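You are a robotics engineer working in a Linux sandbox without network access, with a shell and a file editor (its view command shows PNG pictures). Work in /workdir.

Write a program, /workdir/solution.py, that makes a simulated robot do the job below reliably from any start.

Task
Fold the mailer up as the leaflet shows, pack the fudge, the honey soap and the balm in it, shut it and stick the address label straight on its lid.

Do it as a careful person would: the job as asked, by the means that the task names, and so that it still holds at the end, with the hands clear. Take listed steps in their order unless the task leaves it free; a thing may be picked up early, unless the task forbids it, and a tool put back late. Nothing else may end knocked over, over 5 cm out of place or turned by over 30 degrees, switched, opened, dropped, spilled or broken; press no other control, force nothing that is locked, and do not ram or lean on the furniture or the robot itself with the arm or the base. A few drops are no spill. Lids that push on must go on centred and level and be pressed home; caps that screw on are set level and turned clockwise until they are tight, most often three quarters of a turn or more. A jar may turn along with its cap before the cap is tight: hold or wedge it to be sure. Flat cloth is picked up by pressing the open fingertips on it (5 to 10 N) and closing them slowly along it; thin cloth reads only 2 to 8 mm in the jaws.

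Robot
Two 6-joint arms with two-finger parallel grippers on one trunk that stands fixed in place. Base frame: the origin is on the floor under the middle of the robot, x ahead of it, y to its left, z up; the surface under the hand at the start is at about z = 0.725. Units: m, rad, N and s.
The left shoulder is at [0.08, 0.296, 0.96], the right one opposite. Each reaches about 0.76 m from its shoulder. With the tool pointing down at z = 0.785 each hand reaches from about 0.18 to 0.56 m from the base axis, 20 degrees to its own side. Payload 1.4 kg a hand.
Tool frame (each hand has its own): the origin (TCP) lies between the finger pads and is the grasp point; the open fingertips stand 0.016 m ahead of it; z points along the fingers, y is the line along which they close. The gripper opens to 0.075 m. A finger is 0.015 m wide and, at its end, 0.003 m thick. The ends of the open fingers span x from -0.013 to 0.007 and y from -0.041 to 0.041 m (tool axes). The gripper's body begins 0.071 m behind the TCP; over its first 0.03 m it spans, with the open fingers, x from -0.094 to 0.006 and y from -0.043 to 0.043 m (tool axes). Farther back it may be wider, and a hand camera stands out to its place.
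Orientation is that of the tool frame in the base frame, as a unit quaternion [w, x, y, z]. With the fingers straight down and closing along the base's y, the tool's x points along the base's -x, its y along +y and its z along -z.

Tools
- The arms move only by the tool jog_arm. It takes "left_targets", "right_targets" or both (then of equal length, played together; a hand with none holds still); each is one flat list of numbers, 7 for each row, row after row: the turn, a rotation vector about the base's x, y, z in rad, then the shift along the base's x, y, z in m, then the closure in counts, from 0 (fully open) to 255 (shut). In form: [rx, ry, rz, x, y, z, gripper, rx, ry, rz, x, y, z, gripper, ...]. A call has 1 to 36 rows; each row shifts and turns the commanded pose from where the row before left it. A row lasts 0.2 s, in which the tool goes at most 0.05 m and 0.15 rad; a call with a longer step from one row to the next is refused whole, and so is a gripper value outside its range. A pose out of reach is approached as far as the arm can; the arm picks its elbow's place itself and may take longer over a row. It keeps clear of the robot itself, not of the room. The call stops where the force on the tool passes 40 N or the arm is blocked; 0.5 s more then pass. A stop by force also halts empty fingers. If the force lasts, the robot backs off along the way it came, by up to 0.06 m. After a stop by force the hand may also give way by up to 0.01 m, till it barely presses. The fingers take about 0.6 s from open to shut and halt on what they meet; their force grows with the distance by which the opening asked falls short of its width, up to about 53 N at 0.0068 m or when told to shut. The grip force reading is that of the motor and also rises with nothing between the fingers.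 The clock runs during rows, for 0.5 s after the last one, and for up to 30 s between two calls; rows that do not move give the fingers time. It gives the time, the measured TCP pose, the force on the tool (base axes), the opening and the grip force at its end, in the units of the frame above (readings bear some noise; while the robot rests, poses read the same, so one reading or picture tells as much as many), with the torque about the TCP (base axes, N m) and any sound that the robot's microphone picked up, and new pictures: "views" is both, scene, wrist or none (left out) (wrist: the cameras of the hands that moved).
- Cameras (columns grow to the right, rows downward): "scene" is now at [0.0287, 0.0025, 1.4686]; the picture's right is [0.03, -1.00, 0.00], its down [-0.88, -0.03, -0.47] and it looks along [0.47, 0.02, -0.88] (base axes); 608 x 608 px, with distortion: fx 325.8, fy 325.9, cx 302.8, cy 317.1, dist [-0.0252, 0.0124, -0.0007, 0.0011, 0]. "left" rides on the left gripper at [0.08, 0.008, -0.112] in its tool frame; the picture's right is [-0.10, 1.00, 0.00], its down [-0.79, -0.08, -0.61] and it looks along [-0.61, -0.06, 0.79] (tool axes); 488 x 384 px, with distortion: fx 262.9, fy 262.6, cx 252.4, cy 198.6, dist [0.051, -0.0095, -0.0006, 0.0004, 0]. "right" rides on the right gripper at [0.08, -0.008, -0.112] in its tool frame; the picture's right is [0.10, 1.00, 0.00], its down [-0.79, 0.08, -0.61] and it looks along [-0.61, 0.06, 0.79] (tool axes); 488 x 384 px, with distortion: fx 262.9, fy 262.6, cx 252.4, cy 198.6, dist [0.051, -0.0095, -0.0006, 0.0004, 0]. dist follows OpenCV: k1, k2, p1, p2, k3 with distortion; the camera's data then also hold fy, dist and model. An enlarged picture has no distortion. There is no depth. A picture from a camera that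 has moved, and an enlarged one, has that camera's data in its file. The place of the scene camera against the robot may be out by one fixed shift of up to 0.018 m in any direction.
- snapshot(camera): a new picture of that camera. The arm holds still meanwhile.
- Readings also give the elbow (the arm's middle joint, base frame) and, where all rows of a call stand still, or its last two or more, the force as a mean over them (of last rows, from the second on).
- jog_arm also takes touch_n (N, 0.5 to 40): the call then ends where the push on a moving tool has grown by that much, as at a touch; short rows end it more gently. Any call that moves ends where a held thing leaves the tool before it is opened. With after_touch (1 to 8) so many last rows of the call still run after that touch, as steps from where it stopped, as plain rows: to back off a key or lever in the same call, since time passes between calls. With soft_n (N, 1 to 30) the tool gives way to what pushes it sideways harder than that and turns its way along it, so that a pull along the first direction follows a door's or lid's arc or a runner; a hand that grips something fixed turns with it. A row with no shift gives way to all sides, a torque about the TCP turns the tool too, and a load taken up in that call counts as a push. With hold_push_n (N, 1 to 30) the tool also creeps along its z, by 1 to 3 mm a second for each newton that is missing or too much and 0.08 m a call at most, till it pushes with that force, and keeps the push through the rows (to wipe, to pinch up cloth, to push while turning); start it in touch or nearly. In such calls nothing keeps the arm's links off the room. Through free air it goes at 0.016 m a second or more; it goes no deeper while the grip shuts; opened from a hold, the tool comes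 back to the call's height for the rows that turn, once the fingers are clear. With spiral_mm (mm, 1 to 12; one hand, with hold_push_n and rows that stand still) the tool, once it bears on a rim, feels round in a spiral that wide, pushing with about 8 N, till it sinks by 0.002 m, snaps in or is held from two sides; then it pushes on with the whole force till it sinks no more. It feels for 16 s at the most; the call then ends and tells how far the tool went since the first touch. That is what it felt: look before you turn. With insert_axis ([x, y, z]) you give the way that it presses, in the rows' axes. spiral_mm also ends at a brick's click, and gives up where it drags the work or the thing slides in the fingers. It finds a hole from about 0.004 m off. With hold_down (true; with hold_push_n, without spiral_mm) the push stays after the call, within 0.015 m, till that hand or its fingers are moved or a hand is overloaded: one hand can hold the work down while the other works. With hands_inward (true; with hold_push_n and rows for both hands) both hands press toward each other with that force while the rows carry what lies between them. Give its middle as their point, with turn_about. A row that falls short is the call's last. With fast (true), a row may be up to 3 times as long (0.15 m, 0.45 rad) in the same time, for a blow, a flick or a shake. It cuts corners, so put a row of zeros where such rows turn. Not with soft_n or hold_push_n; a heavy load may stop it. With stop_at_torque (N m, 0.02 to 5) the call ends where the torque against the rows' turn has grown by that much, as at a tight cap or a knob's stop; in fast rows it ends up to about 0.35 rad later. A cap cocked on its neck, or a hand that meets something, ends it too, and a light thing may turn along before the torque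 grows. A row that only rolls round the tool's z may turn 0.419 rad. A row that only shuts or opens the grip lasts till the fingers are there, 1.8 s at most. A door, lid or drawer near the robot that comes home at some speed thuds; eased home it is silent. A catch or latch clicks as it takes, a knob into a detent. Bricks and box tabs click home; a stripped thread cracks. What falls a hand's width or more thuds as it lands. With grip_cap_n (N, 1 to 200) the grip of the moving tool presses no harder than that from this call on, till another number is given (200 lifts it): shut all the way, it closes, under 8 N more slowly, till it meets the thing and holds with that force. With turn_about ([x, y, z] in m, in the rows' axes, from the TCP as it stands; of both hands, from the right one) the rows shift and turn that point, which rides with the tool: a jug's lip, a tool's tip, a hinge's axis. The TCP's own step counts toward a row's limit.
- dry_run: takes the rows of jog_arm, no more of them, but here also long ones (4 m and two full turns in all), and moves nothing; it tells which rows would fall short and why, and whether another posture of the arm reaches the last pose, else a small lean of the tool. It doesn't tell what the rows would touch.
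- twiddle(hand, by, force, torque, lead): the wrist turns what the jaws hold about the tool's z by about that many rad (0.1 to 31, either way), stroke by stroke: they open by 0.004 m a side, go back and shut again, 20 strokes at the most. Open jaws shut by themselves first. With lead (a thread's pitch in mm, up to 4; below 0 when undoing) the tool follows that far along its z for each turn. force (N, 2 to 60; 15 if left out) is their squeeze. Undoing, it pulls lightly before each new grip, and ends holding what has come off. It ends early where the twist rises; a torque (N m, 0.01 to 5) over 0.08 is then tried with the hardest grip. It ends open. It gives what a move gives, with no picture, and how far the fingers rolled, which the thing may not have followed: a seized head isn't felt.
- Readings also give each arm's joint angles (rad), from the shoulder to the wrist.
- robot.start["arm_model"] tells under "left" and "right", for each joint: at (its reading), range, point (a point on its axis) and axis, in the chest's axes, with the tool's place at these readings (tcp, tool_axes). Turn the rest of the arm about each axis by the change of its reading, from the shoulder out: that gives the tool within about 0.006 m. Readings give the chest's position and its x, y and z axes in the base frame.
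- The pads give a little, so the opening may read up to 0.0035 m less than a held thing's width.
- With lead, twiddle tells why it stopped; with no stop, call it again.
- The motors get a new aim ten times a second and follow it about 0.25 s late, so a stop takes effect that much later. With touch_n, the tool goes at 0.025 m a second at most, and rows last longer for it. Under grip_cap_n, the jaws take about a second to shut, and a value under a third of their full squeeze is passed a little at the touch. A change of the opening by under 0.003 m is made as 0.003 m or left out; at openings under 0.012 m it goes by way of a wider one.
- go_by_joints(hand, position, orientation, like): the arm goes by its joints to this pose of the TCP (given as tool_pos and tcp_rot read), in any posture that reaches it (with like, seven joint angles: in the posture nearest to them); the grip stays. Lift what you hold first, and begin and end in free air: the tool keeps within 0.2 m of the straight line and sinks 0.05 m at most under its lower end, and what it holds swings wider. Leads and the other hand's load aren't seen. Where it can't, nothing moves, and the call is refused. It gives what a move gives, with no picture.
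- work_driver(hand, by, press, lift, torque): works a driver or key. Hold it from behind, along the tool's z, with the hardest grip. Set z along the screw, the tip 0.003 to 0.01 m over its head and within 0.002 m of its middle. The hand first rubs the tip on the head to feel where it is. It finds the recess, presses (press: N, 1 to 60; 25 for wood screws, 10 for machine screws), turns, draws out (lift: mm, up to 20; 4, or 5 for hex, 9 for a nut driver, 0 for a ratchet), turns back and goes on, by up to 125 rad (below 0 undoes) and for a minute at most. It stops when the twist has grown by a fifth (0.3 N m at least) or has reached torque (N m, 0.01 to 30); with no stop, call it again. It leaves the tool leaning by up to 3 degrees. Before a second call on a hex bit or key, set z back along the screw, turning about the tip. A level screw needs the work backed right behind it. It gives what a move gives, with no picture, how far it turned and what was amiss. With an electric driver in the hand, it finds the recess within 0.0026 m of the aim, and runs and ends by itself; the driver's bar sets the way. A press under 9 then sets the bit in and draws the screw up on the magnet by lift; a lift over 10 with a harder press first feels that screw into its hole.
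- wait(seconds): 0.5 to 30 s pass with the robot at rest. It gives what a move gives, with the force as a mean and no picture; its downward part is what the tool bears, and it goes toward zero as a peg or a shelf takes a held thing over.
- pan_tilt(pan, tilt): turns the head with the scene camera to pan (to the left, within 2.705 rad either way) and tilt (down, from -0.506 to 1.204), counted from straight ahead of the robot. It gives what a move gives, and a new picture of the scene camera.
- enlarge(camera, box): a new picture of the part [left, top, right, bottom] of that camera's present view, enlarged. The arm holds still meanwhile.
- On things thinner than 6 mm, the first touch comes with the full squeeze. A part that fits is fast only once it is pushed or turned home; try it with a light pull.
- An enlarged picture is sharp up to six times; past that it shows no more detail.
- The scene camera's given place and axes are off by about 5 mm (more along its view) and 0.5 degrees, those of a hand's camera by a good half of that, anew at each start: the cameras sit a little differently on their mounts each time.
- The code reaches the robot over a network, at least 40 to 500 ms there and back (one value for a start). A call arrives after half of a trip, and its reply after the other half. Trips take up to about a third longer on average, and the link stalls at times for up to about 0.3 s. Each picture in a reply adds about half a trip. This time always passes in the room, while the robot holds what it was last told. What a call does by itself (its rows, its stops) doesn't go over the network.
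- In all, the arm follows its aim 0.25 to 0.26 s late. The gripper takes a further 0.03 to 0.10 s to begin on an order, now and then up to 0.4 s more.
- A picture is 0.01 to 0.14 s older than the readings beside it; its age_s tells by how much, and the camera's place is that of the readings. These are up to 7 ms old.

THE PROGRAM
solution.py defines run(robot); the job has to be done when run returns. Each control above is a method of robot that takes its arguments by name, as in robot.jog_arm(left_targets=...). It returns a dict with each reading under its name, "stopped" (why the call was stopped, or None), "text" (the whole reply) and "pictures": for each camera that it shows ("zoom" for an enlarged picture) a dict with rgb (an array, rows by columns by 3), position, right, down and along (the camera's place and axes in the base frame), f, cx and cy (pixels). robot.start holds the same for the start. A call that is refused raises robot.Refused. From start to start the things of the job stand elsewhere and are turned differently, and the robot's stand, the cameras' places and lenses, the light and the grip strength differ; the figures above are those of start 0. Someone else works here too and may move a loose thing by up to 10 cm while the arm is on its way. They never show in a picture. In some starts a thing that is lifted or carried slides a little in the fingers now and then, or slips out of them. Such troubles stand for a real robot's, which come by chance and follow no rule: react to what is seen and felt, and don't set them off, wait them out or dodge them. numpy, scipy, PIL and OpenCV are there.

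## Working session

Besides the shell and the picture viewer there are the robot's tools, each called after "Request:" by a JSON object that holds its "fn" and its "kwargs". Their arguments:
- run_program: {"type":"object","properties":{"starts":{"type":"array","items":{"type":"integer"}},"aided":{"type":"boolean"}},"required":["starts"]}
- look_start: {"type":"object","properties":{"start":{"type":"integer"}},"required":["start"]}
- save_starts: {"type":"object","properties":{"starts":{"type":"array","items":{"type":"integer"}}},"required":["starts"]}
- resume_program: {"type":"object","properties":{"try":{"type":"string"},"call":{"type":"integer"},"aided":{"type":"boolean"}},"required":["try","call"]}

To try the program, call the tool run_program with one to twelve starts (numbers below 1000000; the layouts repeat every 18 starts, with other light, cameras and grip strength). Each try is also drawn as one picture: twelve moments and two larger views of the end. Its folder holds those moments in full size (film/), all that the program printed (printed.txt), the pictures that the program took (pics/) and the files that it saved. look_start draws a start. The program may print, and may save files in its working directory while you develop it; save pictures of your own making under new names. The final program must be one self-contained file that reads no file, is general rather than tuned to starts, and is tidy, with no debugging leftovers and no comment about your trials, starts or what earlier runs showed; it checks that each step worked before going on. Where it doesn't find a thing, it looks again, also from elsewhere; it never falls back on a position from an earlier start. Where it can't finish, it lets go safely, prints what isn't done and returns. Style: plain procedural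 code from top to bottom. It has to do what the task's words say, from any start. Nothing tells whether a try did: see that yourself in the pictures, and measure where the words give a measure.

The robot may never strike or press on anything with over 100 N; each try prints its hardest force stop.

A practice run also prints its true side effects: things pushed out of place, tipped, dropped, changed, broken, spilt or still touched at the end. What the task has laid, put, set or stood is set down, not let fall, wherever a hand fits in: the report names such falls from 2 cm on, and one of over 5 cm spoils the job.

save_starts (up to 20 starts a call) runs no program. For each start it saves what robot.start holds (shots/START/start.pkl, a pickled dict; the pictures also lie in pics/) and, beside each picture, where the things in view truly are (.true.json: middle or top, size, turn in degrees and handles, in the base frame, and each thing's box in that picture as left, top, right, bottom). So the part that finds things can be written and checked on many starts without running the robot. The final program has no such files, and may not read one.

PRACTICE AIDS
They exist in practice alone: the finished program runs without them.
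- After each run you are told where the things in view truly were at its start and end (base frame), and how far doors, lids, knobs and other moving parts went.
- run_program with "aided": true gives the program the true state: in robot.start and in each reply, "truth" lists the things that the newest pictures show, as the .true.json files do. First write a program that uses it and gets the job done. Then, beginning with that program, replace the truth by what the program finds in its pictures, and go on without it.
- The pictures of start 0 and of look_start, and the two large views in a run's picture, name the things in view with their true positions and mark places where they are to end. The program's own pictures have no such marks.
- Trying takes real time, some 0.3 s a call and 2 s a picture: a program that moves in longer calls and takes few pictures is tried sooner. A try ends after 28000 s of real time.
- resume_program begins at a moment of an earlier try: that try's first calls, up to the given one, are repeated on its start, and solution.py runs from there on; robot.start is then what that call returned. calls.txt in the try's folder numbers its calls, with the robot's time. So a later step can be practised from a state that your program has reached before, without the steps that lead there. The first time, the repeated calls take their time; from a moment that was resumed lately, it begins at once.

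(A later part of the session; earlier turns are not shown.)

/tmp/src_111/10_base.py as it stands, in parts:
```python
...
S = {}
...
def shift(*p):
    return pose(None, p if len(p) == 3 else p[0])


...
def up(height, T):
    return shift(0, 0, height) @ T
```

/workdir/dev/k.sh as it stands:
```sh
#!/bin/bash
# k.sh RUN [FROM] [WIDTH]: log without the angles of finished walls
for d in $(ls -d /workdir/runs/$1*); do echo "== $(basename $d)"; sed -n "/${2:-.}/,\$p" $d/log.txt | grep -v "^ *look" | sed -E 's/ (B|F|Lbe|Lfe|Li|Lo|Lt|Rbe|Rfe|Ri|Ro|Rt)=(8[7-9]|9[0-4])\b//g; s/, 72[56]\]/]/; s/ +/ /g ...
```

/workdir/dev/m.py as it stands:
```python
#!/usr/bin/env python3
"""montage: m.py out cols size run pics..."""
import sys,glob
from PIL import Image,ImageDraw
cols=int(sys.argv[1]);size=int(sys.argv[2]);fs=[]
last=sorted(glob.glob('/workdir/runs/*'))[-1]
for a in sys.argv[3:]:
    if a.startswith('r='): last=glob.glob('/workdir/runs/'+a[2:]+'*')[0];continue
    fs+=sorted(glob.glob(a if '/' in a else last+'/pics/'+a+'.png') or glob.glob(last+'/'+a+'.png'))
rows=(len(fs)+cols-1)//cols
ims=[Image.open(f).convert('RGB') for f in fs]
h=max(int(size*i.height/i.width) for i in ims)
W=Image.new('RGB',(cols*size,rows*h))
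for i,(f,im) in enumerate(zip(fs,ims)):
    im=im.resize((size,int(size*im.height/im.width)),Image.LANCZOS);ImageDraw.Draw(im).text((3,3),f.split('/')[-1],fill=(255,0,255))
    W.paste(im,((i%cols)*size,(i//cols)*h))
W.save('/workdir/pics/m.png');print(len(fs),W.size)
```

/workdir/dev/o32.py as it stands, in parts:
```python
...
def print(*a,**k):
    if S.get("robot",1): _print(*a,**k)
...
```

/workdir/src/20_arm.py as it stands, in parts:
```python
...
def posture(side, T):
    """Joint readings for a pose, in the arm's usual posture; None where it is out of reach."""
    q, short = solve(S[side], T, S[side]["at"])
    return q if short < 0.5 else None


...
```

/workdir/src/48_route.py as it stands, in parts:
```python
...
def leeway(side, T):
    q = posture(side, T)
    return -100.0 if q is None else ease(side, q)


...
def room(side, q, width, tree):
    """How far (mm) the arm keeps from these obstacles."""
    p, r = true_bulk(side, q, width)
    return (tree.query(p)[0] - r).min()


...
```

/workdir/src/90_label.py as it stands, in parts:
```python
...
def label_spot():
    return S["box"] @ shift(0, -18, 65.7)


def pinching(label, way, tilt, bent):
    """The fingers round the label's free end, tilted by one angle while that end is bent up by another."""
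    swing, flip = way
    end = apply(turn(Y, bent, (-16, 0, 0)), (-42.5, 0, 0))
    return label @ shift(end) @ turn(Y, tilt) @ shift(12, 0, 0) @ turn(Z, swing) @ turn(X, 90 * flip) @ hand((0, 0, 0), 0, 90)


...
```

```bash
cd /workdir; dev/k.sh 114_start27 "MARK rside" 150 | head; dev/k.sh 114_start33 "MARK lwing" 150 | grep -v "aim\[" | head -12; python dev/m.py 4 390 r=114_start27 failed_topack0 failed_topack r=114_start24 label_hover 'lab_*' failed_label0
```

```text
== 114_start27
cpu 4.7 MARK rside call 518 t 1012.9
 place [400.1 15. 0. ] 0.0 staying 0.4 72 []
Could not place the mailer for packing: the fudge was not found.
T 530 box[445, 157, 727],-82,0 Lw=33 L=-25 Rt=95 T=-1
 SEEN stock [449.7 152.2] 7.2 lw=34 l=-26
T 536 box[445, 157, 727],-82,0 Lw=33 L=-25 T=-1
 place [400.1 15. 0. ] 0.0 staying 0.4 72 []
Could not place the mailer for packing: the fudge was not found.
T 548 box[445, 157, 727],-82,0 Lw=33 L=-25 Rt=95 T=-1
== 114_start33
cpu 1.6 MARK lwing call 630 t 1216.9
 place [424.1 -5.1 0. ] 2.9 staying 0.6 76 []
 SEEN [415.6 54.4] -2.2 lw=98 l=97 rw=94
T 661 box[414, 55],-90,0 Lw=94
cpu 4.8 MARK shut call 661 t 1281.1
 found label [291. -313.] 31 0.97
Could not stick the label on: the label is out of reach.
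T 664 box[414, 55],-90,0 Lw=94
 SEEN stock [415.6 54.2] -2.2 lw=98 l=100 rw=94
T 666 box[414, 55],-90,0 Lw=94
 on lid 0.0 [0. 0.] 0.0
10 (1560, 1170)
```

View /workdir/pics/m.png

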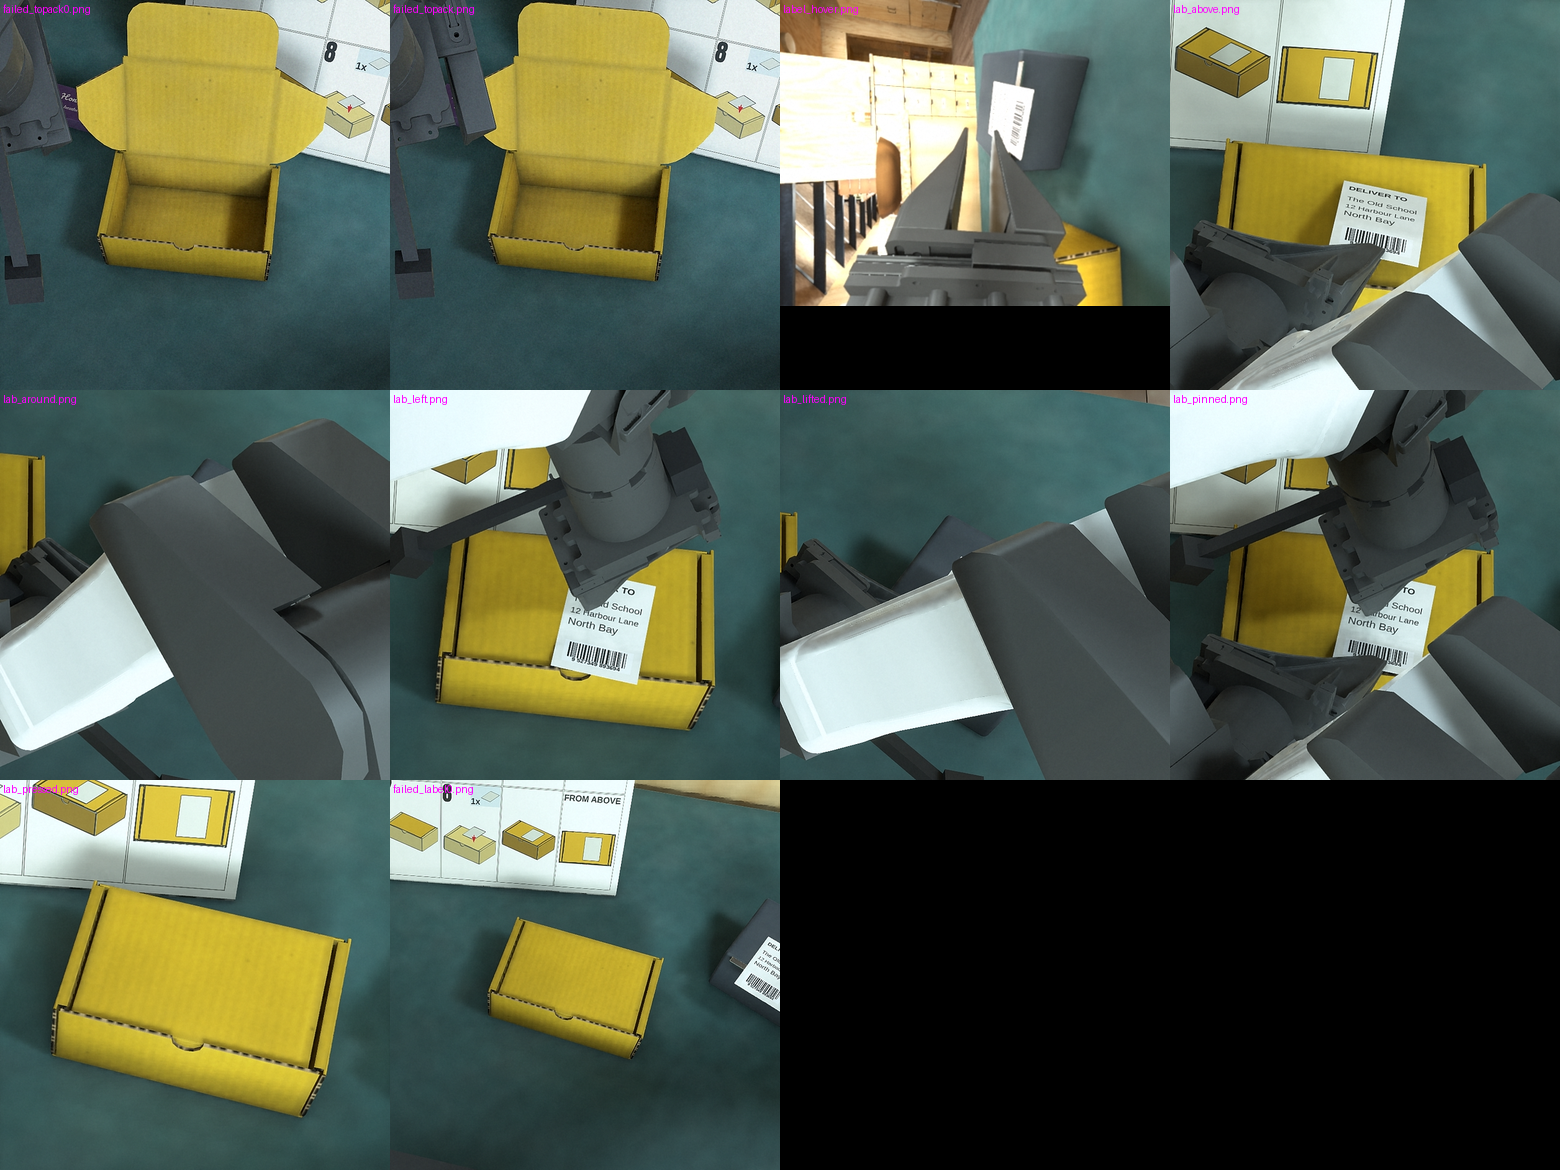

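```bash
cd /workdir; cat > dev/o45.py <<'E'
exec(open('/workdir/dev/o32.py').read().split('if __name__=="__main__":\n    layout')[0])
def load(run,mark):
    S.clear(); S.update(pickle.load(open(f'/workdir/runs/{run}/state_{mark}.pkl','rb'))[1]); S["robot"]=1
def table(label,tilts=range(15,76,10)):
    for flip in (-1,1):
        for swing in range(-90,91,15):
            row=[]
            for tilt in tilts:
                G=pinching(label,(swing,flip),tilt,0)
                row.append(min(leeway("right",T) for T in (G,up(55,G),shift(-28*label[:3,0])@G)))
            tree=cKDTree(S["things"]["feeder"]); G=pinching(label,(swing,flip),35,0); q=posture("right",G)
            if max(row)>-25: print(flip,swing,[round(r) for r in row], q is not None and round(room("right",q,29,tree)))
if __name__=="__main__":
    load("114_start33","shut"); print(S["right"]["error"][9:12],S["seen"]["label"][:3,3])
    table(up(75,S["seen"]["label"])); print("lid"); table(label_spot())
E
python dev/o45.py
```

```text
[-2.  13.  -1.5] [ 290.9 -312.8  725. ]
1 -15 [-46, -46, -37, -29, -17, -5, 1] 7
1 0 [-46, -40, -25, -22, -14, -1, 13] 8
1 15 [-46, -33, -12, 7, 9, 18, 31] 8
1 30 [-46, -30, -8, 11, 29, 29, 27] 7
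1 45 [-100, -31, -9, 13, 15, 15, 14] 6
lid
-1 -15 [-4, 7, 23, 39, 30, 21, 10] 214
-1 0 [-21, -3, 25, 47, 57, 47, 36] 172
-1 15 [-26, -5, 24, 53, 58, 64, 57] 131
-1 30 [-100, -2, 25, 39, 43, 49, 56] 95
-1 45 [-100, -100, 12, 27, 33, 38, 44] 74
-1 60 [-100, -100, -100, 7, 19, 30, 31] False
-1 75 [-100, -100, -100, -100, -100, -5, -8] False
1 45 [-100, -100, 1, -100, -100, -100, -100] 80
```

```bash
cd /workdir && wc -l src/*.py && cat src/95_job.py
```

```text
  132 src/10_base.py
  172 src/20_arm.py
   70 src/30_cam.py
   40 src/35_model.py
  113 src/40_blank.py
  129 src/45_track.py
   93 src/46_things.py
  224 src/48_route.py
   80 src/50_start.py
  211 src/60_handling.py
  344 src/70_fold.py
  183 src/78_pack.py
   59 src/80_shut.py
  100 src/90_label.py
  203 src/95_job.py
 2153 total


# ---------------------------------------------------------------- the job

def back_wall_steps():
    if S["angles"].get("back", 0) < 25:
        bend_wing()
        lift_lid()
    else:
        hold_floor()
    raise_back_wall()


def right_ear_steps():
    take_handle("left")
    for wall in ("front", "back"):
        fold_ear("right", wall)
    park("right")
    leave_handle("left")


def left_side_steps():
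    take_handle("right")
    for wall in ("front", "back"):
        fold_ear("left", wall)
    straighten_back_wall("left")
    raise_side("left")
    roll_side("left")


def right_side_steps():
    take_side_wall("left", 8)
    raise_side("right")
    roll_side("right")
    S["firm"] |= {"front", "back"}
    S["angles"].update(front=90.0, back=90.0)


def tray_steps():
    raise_front_wall()
    right_ear_steps()
    left_side_steps()
    right_side_steps()


def tuck_steps():
    take_side_wall("left", 30)
    fold_tuck("right")
    leave_handle("left")


def wing_steps(side):
    take_side_wall(OTHER[side], 30)
    fold_wing(side)
    leave_handle(OTHER[side])


def lid_steps():
    hold_by_rim("left")
    shut_lid("right")


def last_steps():
    lid_steps()
    lay_label(S["way"])
    press_label(label_spot())


def without_goods():
    return {name: points for name, points in S["things"].items() if name not in GOODS}


def arrange(steps, usual, most=np.inf):
    """Takes the mailer to a good place for these steps, and the goods out of their way; not if they would be more cramped there than most."""
    goal = best_place(steps, vec(*usual), things=without_goods())
    strain, busy = rehearse(steps, box=goal, things=without_goods())
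    if strain > most:
        return
    if not S["robot"]:
        S["box"] = goal
        return mind(goal)
    way = np.vstack([mailer_points(blend(S["box"], goal, s), S["angles"]) for s in (0.25, 0.5, 0.75)])
    S["busy"] = np.vstack([np.c_[way, np.full(len(way), 10.0)], *busy])
    loose = sorted(set(GOODS) - S["inside"], key=lambda name: -S["seen"][name][1, 3])
    view = snapshot("scene") if loose else None
    for name in loose:
        if name not in S["things"] or fit_thing(view, name, S["seen"][name], (2,))[0] < 0.4:
            find(name)
    for name in loose:
        if min(out_of_the_way(S["things"][name])) < 12:
            set_aside(name)
    if goal is not S["box"]:
        move_mailer(goal)


def arranged(steps, *usual):
    arrange(steps, usual)
    steps()


def get_ready():
    """Clears the room that the folding will take, drags the flat blank to where it begins, and looks at it anew if that is far off."""
    start = S["box"]
    S["later"] = np.vstack(rehearse(lambda: [step() for _, step in TRAY], things=without_goods(),
                                    angles={"back": 86.0, "lid": -28.0, "left wing": 28.0})[1])
    arrange(back_wall_steps, (315, -14, 3))
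    if gap(start, S["box"])[0] > 60:
        for side in SIDES:
            calibrate(side, VIEWS[1::2])


def get_ready_to_pack():
    S["later"] = np.zeros((0, 4))
    arrange(over_tray, (392, 15, 0))


def fold_wing_of(side):
    arranged(lambda: wing_steps(side), *{"right": (356, 42, 0), "left": (368, -18, 0)}[side])


def shut():
    """Shuts the lid in a place where the label can be laid on it. A wing that has sprung open is folded anew first."""
    for side in SIDES:
        if S["angles"][f"{side} wing"] < 88 and S["angles"]["lid"] < 15:
            fold_wing_of(side)
    S["way"] = label_way()
    arrange(last_steps, (368, -18, 0))
    lid_steps()


def stick_label():
    spot = label_on_lid() if S["tries"] else None
    if spot is None:
        lay_label(take_label())
    press_label(label_spot() if spot is None else spot)
    locate_mailer(lid=3)
    spot = label_on_lid()
    expect(spot is not None, "the label is not on the lid")
    expect(S["angles"]["lid"] > 83, "the lid has opened")
    far, angle = gap(spot, label_spot())
    if far > 15 or angle > 6:
        print(f"The label sits {far:.0f} mm and {angle:.0f} degrees off its place.")


TRAY = [
    ("place the mailer for folding", lambda: arrange(tray_steps, (385, 11, 0), most=70)),
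    ("raise the front wall", lambda: arranged(raise_front_wall, 385, 11, 0)),
    ("fold the right ears in", lambda: arranged(right_ear_steps, 385, 11, 0)),
    ("fold the left ears and side wall", lambda: arranged(left_side_steps, 395, 11, 0)),
    ("fold the right side wall", lambda: arranged(right_side_steps, 400, 11, 0)),
]
JOB = [
    ("measure the left arm", lambda: calibrate("left", VIEWS)),
    ("measure the right arm", lambda: calibrate("right", VIEWS)),
    ("make room", get_ready),
    ("raise the back wall", lambda: arranged(back_wall_steps, 315, -14, 3)),
    *TRAY,
    ("place the mailer for packing", get_ready_to_pack),
    ("pack the fudge", lambda: pack("fudge")),
    ("pack the honey soap", lambda: pack("soap")),
    ("pack the balm", lambda: pack("balm")),
    ("fold the tuck flap", lambda: arranged(tuck_steps, 392, 12, 0)),
    ("fold the right wing", lambda: fold_wing_of("right")),
    ("fold the left wing", lambda: fold_wing_of("left")),
    ("shut the lid", shut),
    ("stick the label on", stick_label),
]


def take_stock():
    """Finds the mailer again after a step has failed, with any of its loose panels perhaps otherwise than thought."""
    loose = [name for name in ("back", "lid", "front", "tuck", "left wing", "right wing", "left outer", "right outer") if name not in S["firm"]]
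    half_rolled = [{f"{side} outer": 52.0, f"{side} top": 44.0, f"{side} inner": 69.0} for side in SIDES if f"{side} inner" not in S["firm"]]
    locate_mailer(*[{name: angle} for name in loose for angle in (0.1, 40.0, 80.0)], *half_rolled)


def attempt(what, step):
    """Does a step; where it fails, lets go, takes stock and tries again."""
    for S["tries"] in range(4):
        try:
            if S["tries"]:
                retreat()
                take_stock()
                show("stock"); truth()  #D
            return step()
        except (Failed, S["robot"].Refused) as why:
            print(f"Could not {what}: {why}.")
            say("FAILED", what, str(why)[:100]); truth(look=True); photo("failed_" + SHORTS[what] + str(S["tries"]))  #D
    raise Failed(what)


def run(robot):
    undone = list(JOB)
    try:
        begin(robot)
        while undone:
            attempt(*undone[0])
            del undone[0]
        print("The mailer is folded, packed, shut and labelled.")
    except (Failed, robot.Refused) as why:
        with contextlib.suppress(Failed, robot.Refused):
            retreat()
        print(f"Gave up ({why}). Not done: " + ", ".join(what for what, _ in undone) + ".")
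```

```bash
cd /workdir && cat src/90_label.py && cat src/48_route.py
```

```text
# ---------------------------------------------------------------- the label

LABEL_WAYS = [(swing, flip) for flip, swings in ((-1, (-30, -15, 0, -45, 15)), (1, (30, 45, 15, 60, 0))) for swing in swings]


def label_spot():
    return S["box"] @ shift(0, -18, 65.7)


def pinching(label, way, tilt, bent):
    """The fingers round the label's free end, tilted by one angle while that end is bent up by another."""
    swing, flip = way
    end = apply(turn(Y, bent, (-16, 0, 0)), (-42.5, 0, 0))
    return label @ shift(end) @ turn(Y, tilt) @ shift(12, 0, 0) @ turn(Z, swing) @ turn(X, 90 * flip) @ hand((0, 0, 0), 0, 90)


def lowest_tilt(label, way):
    for tilt in range(15, 61, 5):
        G = pinching(label, way, tilt, 0)
        if all(leeway("right", T) > 4 for T in (G, up(55, G), shift(-28 * label[:3, 0]) @ G)):
            return tilt
    return 200


def label_way():
    """The way to hold the label that lets the hand lie flattest at the feeder and over the lid."""
    return min(LABEL_WAYS, key=lambda way: lowest_tilt(up(75, S["seen"]["label"]), way) + lowest_tilt(label_spot(), way))


def take_label():
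    """Pinches the end that stands out from the feeder and peels the label off. Gives the way it is held."""
    before = None
    for _ in range(4):
        label, way = up(75, find("label")), label_way()
        tilt = lowest_tilt(label, way)
        expect(tilt < 90, "the label is out of reach")
        width = 2 * (12 * np.tan(np.radians(tilt)) + 6)
        travel({"right": up(50, shift(-28 * label[:3, 0]) @ pinching(label, way, tilt, 0))}, width)
        view = snapshot("right")
        quality, seen = fit_thing(view, "label", S["seen"]["label"], (2, 1, 0.4))
        print("   hover label", round(quality, 2), (inv(label) @ up(75, seen))[:3, 3], round(gap(label, seen)[1], 1), way, tilt, lowest_tilt(label_spot(), way)); cv2.imwrite("label_hover.png", view["rgb"][..., ::-1].astype(np.uint8))  #D
        if (quality > 0.5 and max(gap(label, up(75, seen))) < 10) or (before is not None and max(gap(label, before)) < 2):
            break
        before = label
        park("right")
    G = pinching(label, way, tilt, 0)
    go("right", shift(-28 * label[:3, 0]) @ G, G, speed=60, settle=1)
    lead("right", G, settle=1)
    lab("around")  #D
    go("right", *[(pinching(label, way, tilt, tilt * s), width * (1 - s)) for s in (0.25, 0.5, 0.75, 1)], settle=3, grip_cap_n=200)
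    go("right", up(55, pinching(label, way, tilt, tilt)), speed=40, settle=1)
    lab("lifted")  #D
    return way


def lay_label(way):
    """Lays the label on the lid, far end first. The left hand pins it while the right one lets go."""
    def holding(slope, height):
        return spot @ shift(42.5, 0, height) @ turn(Y, slope) @ shift(-58.5, 0, 0) @ turn(Y, -slope) @ shift(16, 0, 0) @ pinching(np.eye(4), way, tilt, tilt)

    spot = label_spot()
    tilt = lowest_tilt(spot, way)
    droop = tilt + 7
    travel({"right": holding(droop, 20)})
    lead("right", holding(droop, 6), settle=1)
    lab("above")  #D
    go("right", *[holding(s, 0) for s in np.linspace(droop, 1, 5)], speed=25, settle=1)
    hold("left", spot @ hand((15, 5, 0), -60, 25), 8)
    lab("pinned")  #D
    go("right", 8.0, settle=2)
    go("right", shift(-25 * spot[:3, 0]) @ aim("right"), speed=20, settle=1)
    go("right", up(60, shift(-10 * spot[:3, 0]) @ aim("right")))
    park("right")
    ease_off("left", rise=5)
    lab("left")  #D


def press_label(spot):
    """Dabs the label on all over with both fingertips."""
    for u, v in ((12, 0), (-12, 0), (-12, 20), (12, 20), (12, -20), (-12, -20)):
        dab = spot @ hand((u, v, 0), -90, 15)
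        if gap(aim("left"), dab)[0] > 60:
            travel({"left": up(40, dab)})
        go("left", (up(14, dab), 42.0), up(4, dab), settle=1)
        bear_down("left", dab, 10)
        go("left", up(2, tip("left")), up(14, tip("left")), speed=60)
    go("left", up(60, aim("left")))
    park("left")
    lab("pressed")  #D


def label_on_lid():
    """The label's pose where it is seen on the lid; None where it is not."""
    spot = label_spot()
    quality, T = fit_thing(close_up(corners("lid", S["box"], S["angles"]), 16), "label", up(-75, spot))
    T = up(75, T @ turn(Z, wrap(heading(inv(spot) @ T), 180) - heading(inv(spot) @ T)))
    print("   on lid", round(quality, 2), (inv(spot) @ T)[:2, 3], round(heading(inv(spot) @ T), 1))  #D
    return T if quality > 0.45 and gap(spot, T)[0] < 70 else None


# ---------------------------------------------------------------- keeping clear of things

BODY = np.array([(86, 0, -135, 20), *[(x, y, -86, 12) for x in (-4, -33, -62, -90) for y in (-43, 0, 43)], (-44, 0, -125, 31),
                 (-44, 0, -152, 31), (-44, 0, -180, 31), (-82, 0, -110, 15), (15, 0, -138, 8), (50, 0, -136, 8)], float)
FINGER = np.array([(1, 2, -5, 6), (-5, 3, -19, 11), (-3, 5, -38, 10), (-25, 5, -40, 13), (-4, 9, -60, 12), (-28, 9, -60, 14), (-52, 9, -64, 14)], float)
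DETOURS = sorted(itertools.product((0, -70, -140), (0, 70, 140, -70), (0, 60, 120, 200)), key=np.linalg.norm)


def bulk(side, q, width):
    """Middles and radii of balls that fill camera, hand, fingers, load, wrist and forearm, in this order."""
    T, points, axes = chain(S[side], q)
    finger = FINGER + (0, width / 2, 0, 0)
    balls = np.vstack([BODY, finger, finger * (1, -1, 1, 1), *S[side]["load"]])
    wrist = apply(T, (-44, 0, -183)) - 45 * axes[4]
    arm = [wrist, (wrist + points[3]) / 2, *np.linspace(points[3], points[2], 6)]
    return np.vstack([apply(T, balls[:, :3]), arm]), np.r_[balls[:, 3], [39] * len(arm)]


def true_bulk(side, q, width):
    arm = S[side]
    p, r = bulk(side, q + arm["error"][:6], width)
    return apply(mount(arm, arm["error"]), p), r


def ease(side, q):
    """How comfortable a posture is: the least of the degrees left in the joints and the millimetres to the robot and the table."""
    low, high = S[side]["range"].T
    p, r = bulk(side, q, 0.0)
    _, points, _ = chain(S[side], q)
    margins = r + np.r_[26, [10] * (len(p) - 9), [0] * 8]
    trunk = np.hypot(np.maximum(p[:, 0] - 151, 0), np.maximum(np.abs(p[:, 2] - 827) - 20, 0))
    column = np.vstack([np.linspace(points[0] * (1, 1, 0) + 850 * Z, points[1], 5), np.linspace(points[1], points[2], 8)])
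    own = np.linalg.norm(p[:-6, None] - column, axis=2).min(1) - margins[:-6] - 40
    p, r = true_bulk(side, q, 0.0)
    table = (p[:, 2] - r)[np.r_[:len(BODY), -8:0]].min() - TABLE + 4
    return min(np.degrees(np.minimum(q - low, high - q)).min(), (trunk - margins).min(), own.min(), table)


def leeway(side, T):
    q = posture(side, T)
    return -100.0 if q is None else ease(side, q)


def block(T, length, width, height):
    """Points that fill a block standing on T."""
    return apply(T, list(itertools.product(*(np.linspace(a, b, int((b - a) / 14) + 2) for a, b in
                                             ((-length / 2, length / 2), (-width / 2, width / 2), (0, height))))))


def panel_points(outline):
    grid = itertools.product(*(np.arange(a + 7, b, 14) for a, b in zip(outline.min(0), outline.max(0))))
    inner = [(u, v, CARD / 2) for u, v in grid if cv2.pointPolygonTest(outline.astype(np.float32), (float(u), float(v)), False) > 0]
    return np.vstack([*inner, rim_samples(outline, 9.0)[0]] if inner else [rim_samples(outline, 9.0)[0]])


SHEETS = {name: panel_points(panel[3]) for name, panel in PANELS.items()}


def mailer_points(box, angles):
    return np.vstack([apply(box @ panel_pose(name, angles), SHEETS[name]) for name in PANELS])


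def room(side, q, width, tree):
    """How far (mm) the arm keeps from these obstacles."""
    p, r = true_bulk(side, q, width)
    return (tree.query(p)[0] - r).min()


def apart(side, q, width):
    """How far (mm) the arm keeps from the other one."""
    other = OTHER[side]
    (p, r), (p2, r2) = bulk(side, q, width), bulk(other, S[other]["aim"], S[other]["width"])
    return (np.linalg.norm(p[:, None] - p2, axis=2) - r[:, None] - r2).min()


def route(side, goal, width):
    """Postures that lead to the goal posture clear of everything, by the smallest detour that does."""
    arm, tree = S[side], cKDTree(np.vstack([mailer_points(S["box"], S["angles"]), *S["things"].values()]))

    def margin(q):
        return min(room(side, q, width, tree), apart(side, q, width) - 5, ease(side, q) + 18, true_tip(arm, q)[2, 3] - TABLE)

    def worst(stops, bar):
        least = np.inf
        for a, b in zip(stops, stops[1:]):
            for s in np.linspace(0, 1, int(np.abs(b - a).max() / 0.05) + 3)[1:]:
                least = min(least, margin(a + s * (b - a)))
                if least < bar:
                    return least
        return least

    wanted, best = min(22, margin(arm["aim"]) - 3, margin(goal) - 3), (-np.inf, None)
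    for (x, y, z), shares in itertools.product(DETOURS, ((0.5,), (0, 1), (0.75,), (0.25,))):
        by = [arm["aim"] + s * (goal - arm["aim"]) for s in shares]
        stops = [solve(arm, shift(x, SIGN[side] * y, z) @ true_tip(arm, q), q)[0] for q in by] + [goal]
        best = max(best, (worst([arm["aim"], *stops], best[0]), stops), key=lambda found: found[0])
        if best[0] >= wanted:
            break
    if (x, y, z) != (0, 0, 0): print("   detour", side, (x, y, z), shares, round(best[0]), round(wanted))  #D
    expect(best[0] >= min(0, wanted - 5), f"the {side} hand finds no free way")
    return best[1]


def travel(goals, width=None):
    """Takes each hand ({side: pose}) through free air. After a stop, the robot is told the goal outright as well."""
    for side, goal in goals.items():
        arm, q = S[side], posture(side, goal)
        expect(q is not None, f"the {side} hand cannot reach {np.round(goal[:3, 3])}")
        wide = arm["width"] if width is None else width
        if np.abs(q - arm["aim"]).max() > 0.002 or wide != arm["width"]:
            stops = route(side, q, max(wide, arm["width"])) if S["robot"] else [q]
            go(side, *[(stop, wide) for stop in stops], speed=220, settle=1)
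        if arm["lost"] and S["robot"]:
            T = chain(arm, q)[0] @ shift(0, 0, -TIP)
            w = rotvec(T)
            half = np.linalg.norm(w) / 2
            with contextlib.suppress(S["robot"].Refused):
                S["reply"] = S["robot"].go_by_joints(hand=side, position=(T[:3, 3] / 1e3).tolist(), like=np.insert(q, 2, 0.0).tolist(),
                                                     orientation=np.r_[np.cos(half), np.sin(half) * unit(w)].tolist())
                arm.update(aim=q, sent=T, lost=False)


def park_pose(side):
    return hand((300, SIGN[side] * 480, 980), SIGN[side] * 20, 15)


def park(*sides):
    travel({side: park_pose(side) for side in sides})


# ---------------------------------------------------------------- rehearsing steps, to choose where to do them

def on_top(point):
    """How far inside the table's edge a point lies."""
    return cv2.pointPolygonTest(S["table"], (float(point[0]), float(point[1])), True)


def cramp(margin, wanted):
    S["strain"] += max(0.0, wanted - margin) ** 2 / wanted
    if DEBUG and margin < wanted - 1: S["why"].append((round(max(0.0, wanted - margin) ** 2 / wanted), [f.name for f in traceback.extract_stack()[-5:-1]], wanted, round(margin)))  #D
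    expect(S["strain"] < S["bar"], "too cramped")


def mime(paths):
    """Takes the hands along their paths in thought only."""
    for side, path in paths.items():
        arm = S[side]
        for item in path:
            place, arm["width"] = place_and_width(item, arm["aim"], arm["width"])
            arm["aim"], short = (place, 0.0) if place.ndim == 1 else solve(arm, place)
            cramp(ease(side, arm["aim"]) - short, 6)
            cramp(room(side, arm["aim"], arm["width"], S["tree"]), 15)
            cramp(apart(side, arm["aim"], arm["width"]) + S["closeness"], 15)
            S["swept"].append(np.c_[true_bulk(side, arm["aim"], arm["width"])])
            if (p := aim(side)[:3, 3])[2] < TABLE + 8:
                cramp(on_top(p), 12)


def mind(box):
    """Checks, in a rehearsal, that the mailer would lie on the table and clear of other things."""
    if not S["robot"]:
        points = mailer_points(box, S["angles"])
        S["swept"].append(np.c_[points, np.full(len(points), 10.0)])
        cramp(40 * S["tree"].query(points, distance_upper_bound=20)[0].min(), 640)
        cramp(min(on_top(p) for p in apply(box, [(-30, -90, 0), (-30, 90, 0)])), 10)


def rehearse(steps, bar=np.inf, **state):
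    """How cramped these steps would be from the present state with these changes (0 is best), and balls that fill the room they take."""
    real = dict(S)
    S.update({side: dict(S[side]) for side in SIDES}, robot=None, strain=0.0, swept=[], bar=bar, closeness=25 * bool(state), **state)
    S.update(angles=dict(S["angles"]), firm=set(S["firm"]), things=dict(S["things"]), tree=cKDTree(np.vstack([*S["things"].values(), 0 * X])))
    S["why"] = WHY; WHY.clear()  #D
    try:
        if state:
            mind(S["box"])
        steps()
    except Failed as why:
        S["strain"] = np.inf
        WHY.append((999, str(why)))  #D
    result = S["strain"], S["swept"]
    S.clear()
    S.update(real)
    return result


def least_cramped(choices, steps):
    """The choice with which steps(choice) is least cramped; of nearly equal ones, the earliest."""
    best = (np.inf, choices[0])
    for choice in choices:
        best = min(best, (rehearse(lambda: steps(choice), best[0] - 0.5)[0], choice), key=lambda found: found[0])
        if best[0] < 0.5:
            break
    return best[1]


def lying(x, y, yaw):
    return shift(x, y, TABLE) @ turn(Z, yaw)


def best_place(steps, usual, **state):
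    """The place for the mailer where these steps are least cramped: where it lies, or one round a usual place (x, y, yaw)."""
    def oddness(offset):
        return np.linalg.norm(np.multiply(offset, (0.06, 0.03, 0.25)))

    def cost(offset):
        if offset not in costs:
            bar = min(costs.values(), default=np.inf) - oddness(offset)
            costs[offset] = oddness(offset) + rehearse(steps, bar, box=lying(*usual + offset), **state)[0]
        return costs[offset]

    usual, costs = usual + np.r_[(S["left"]["error"][9:11] + S["right"]["error"][9:11]) / 2, 0], {}
    staying = oddness(np.r_[S["box"][:2, 3], heading(S["box"])] - usual) + rehearse(steps, box=S["box"], **state)[0] - 5
    if staying < 0:
        return S["box"]
    best = min(sorted(itertools.product((0, -32, 32, 64), (0, -48, 48, 96, 144), (0, 16, -16)), key=oddness), key=cost)
    for step in (2, 1):
        moves = [s * step * d for d in np.diag((8, 12, 4)) for s in (1, -1)]
        while cost(better := min((tuple(best + d) for d in moves), key=cost)) < cost(best):
            best = better
    if DEBUG: print("  place", usual + best, round(cost(best), 1), "staying", round(staying, 1), len(costs), rehearse(steps, box=lying(*usual + best), **state) and sorted(WHY, reverse=True)[:3])  #D
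    return S["box"] if staying <= cost(best) else lying(*usual + best)
```

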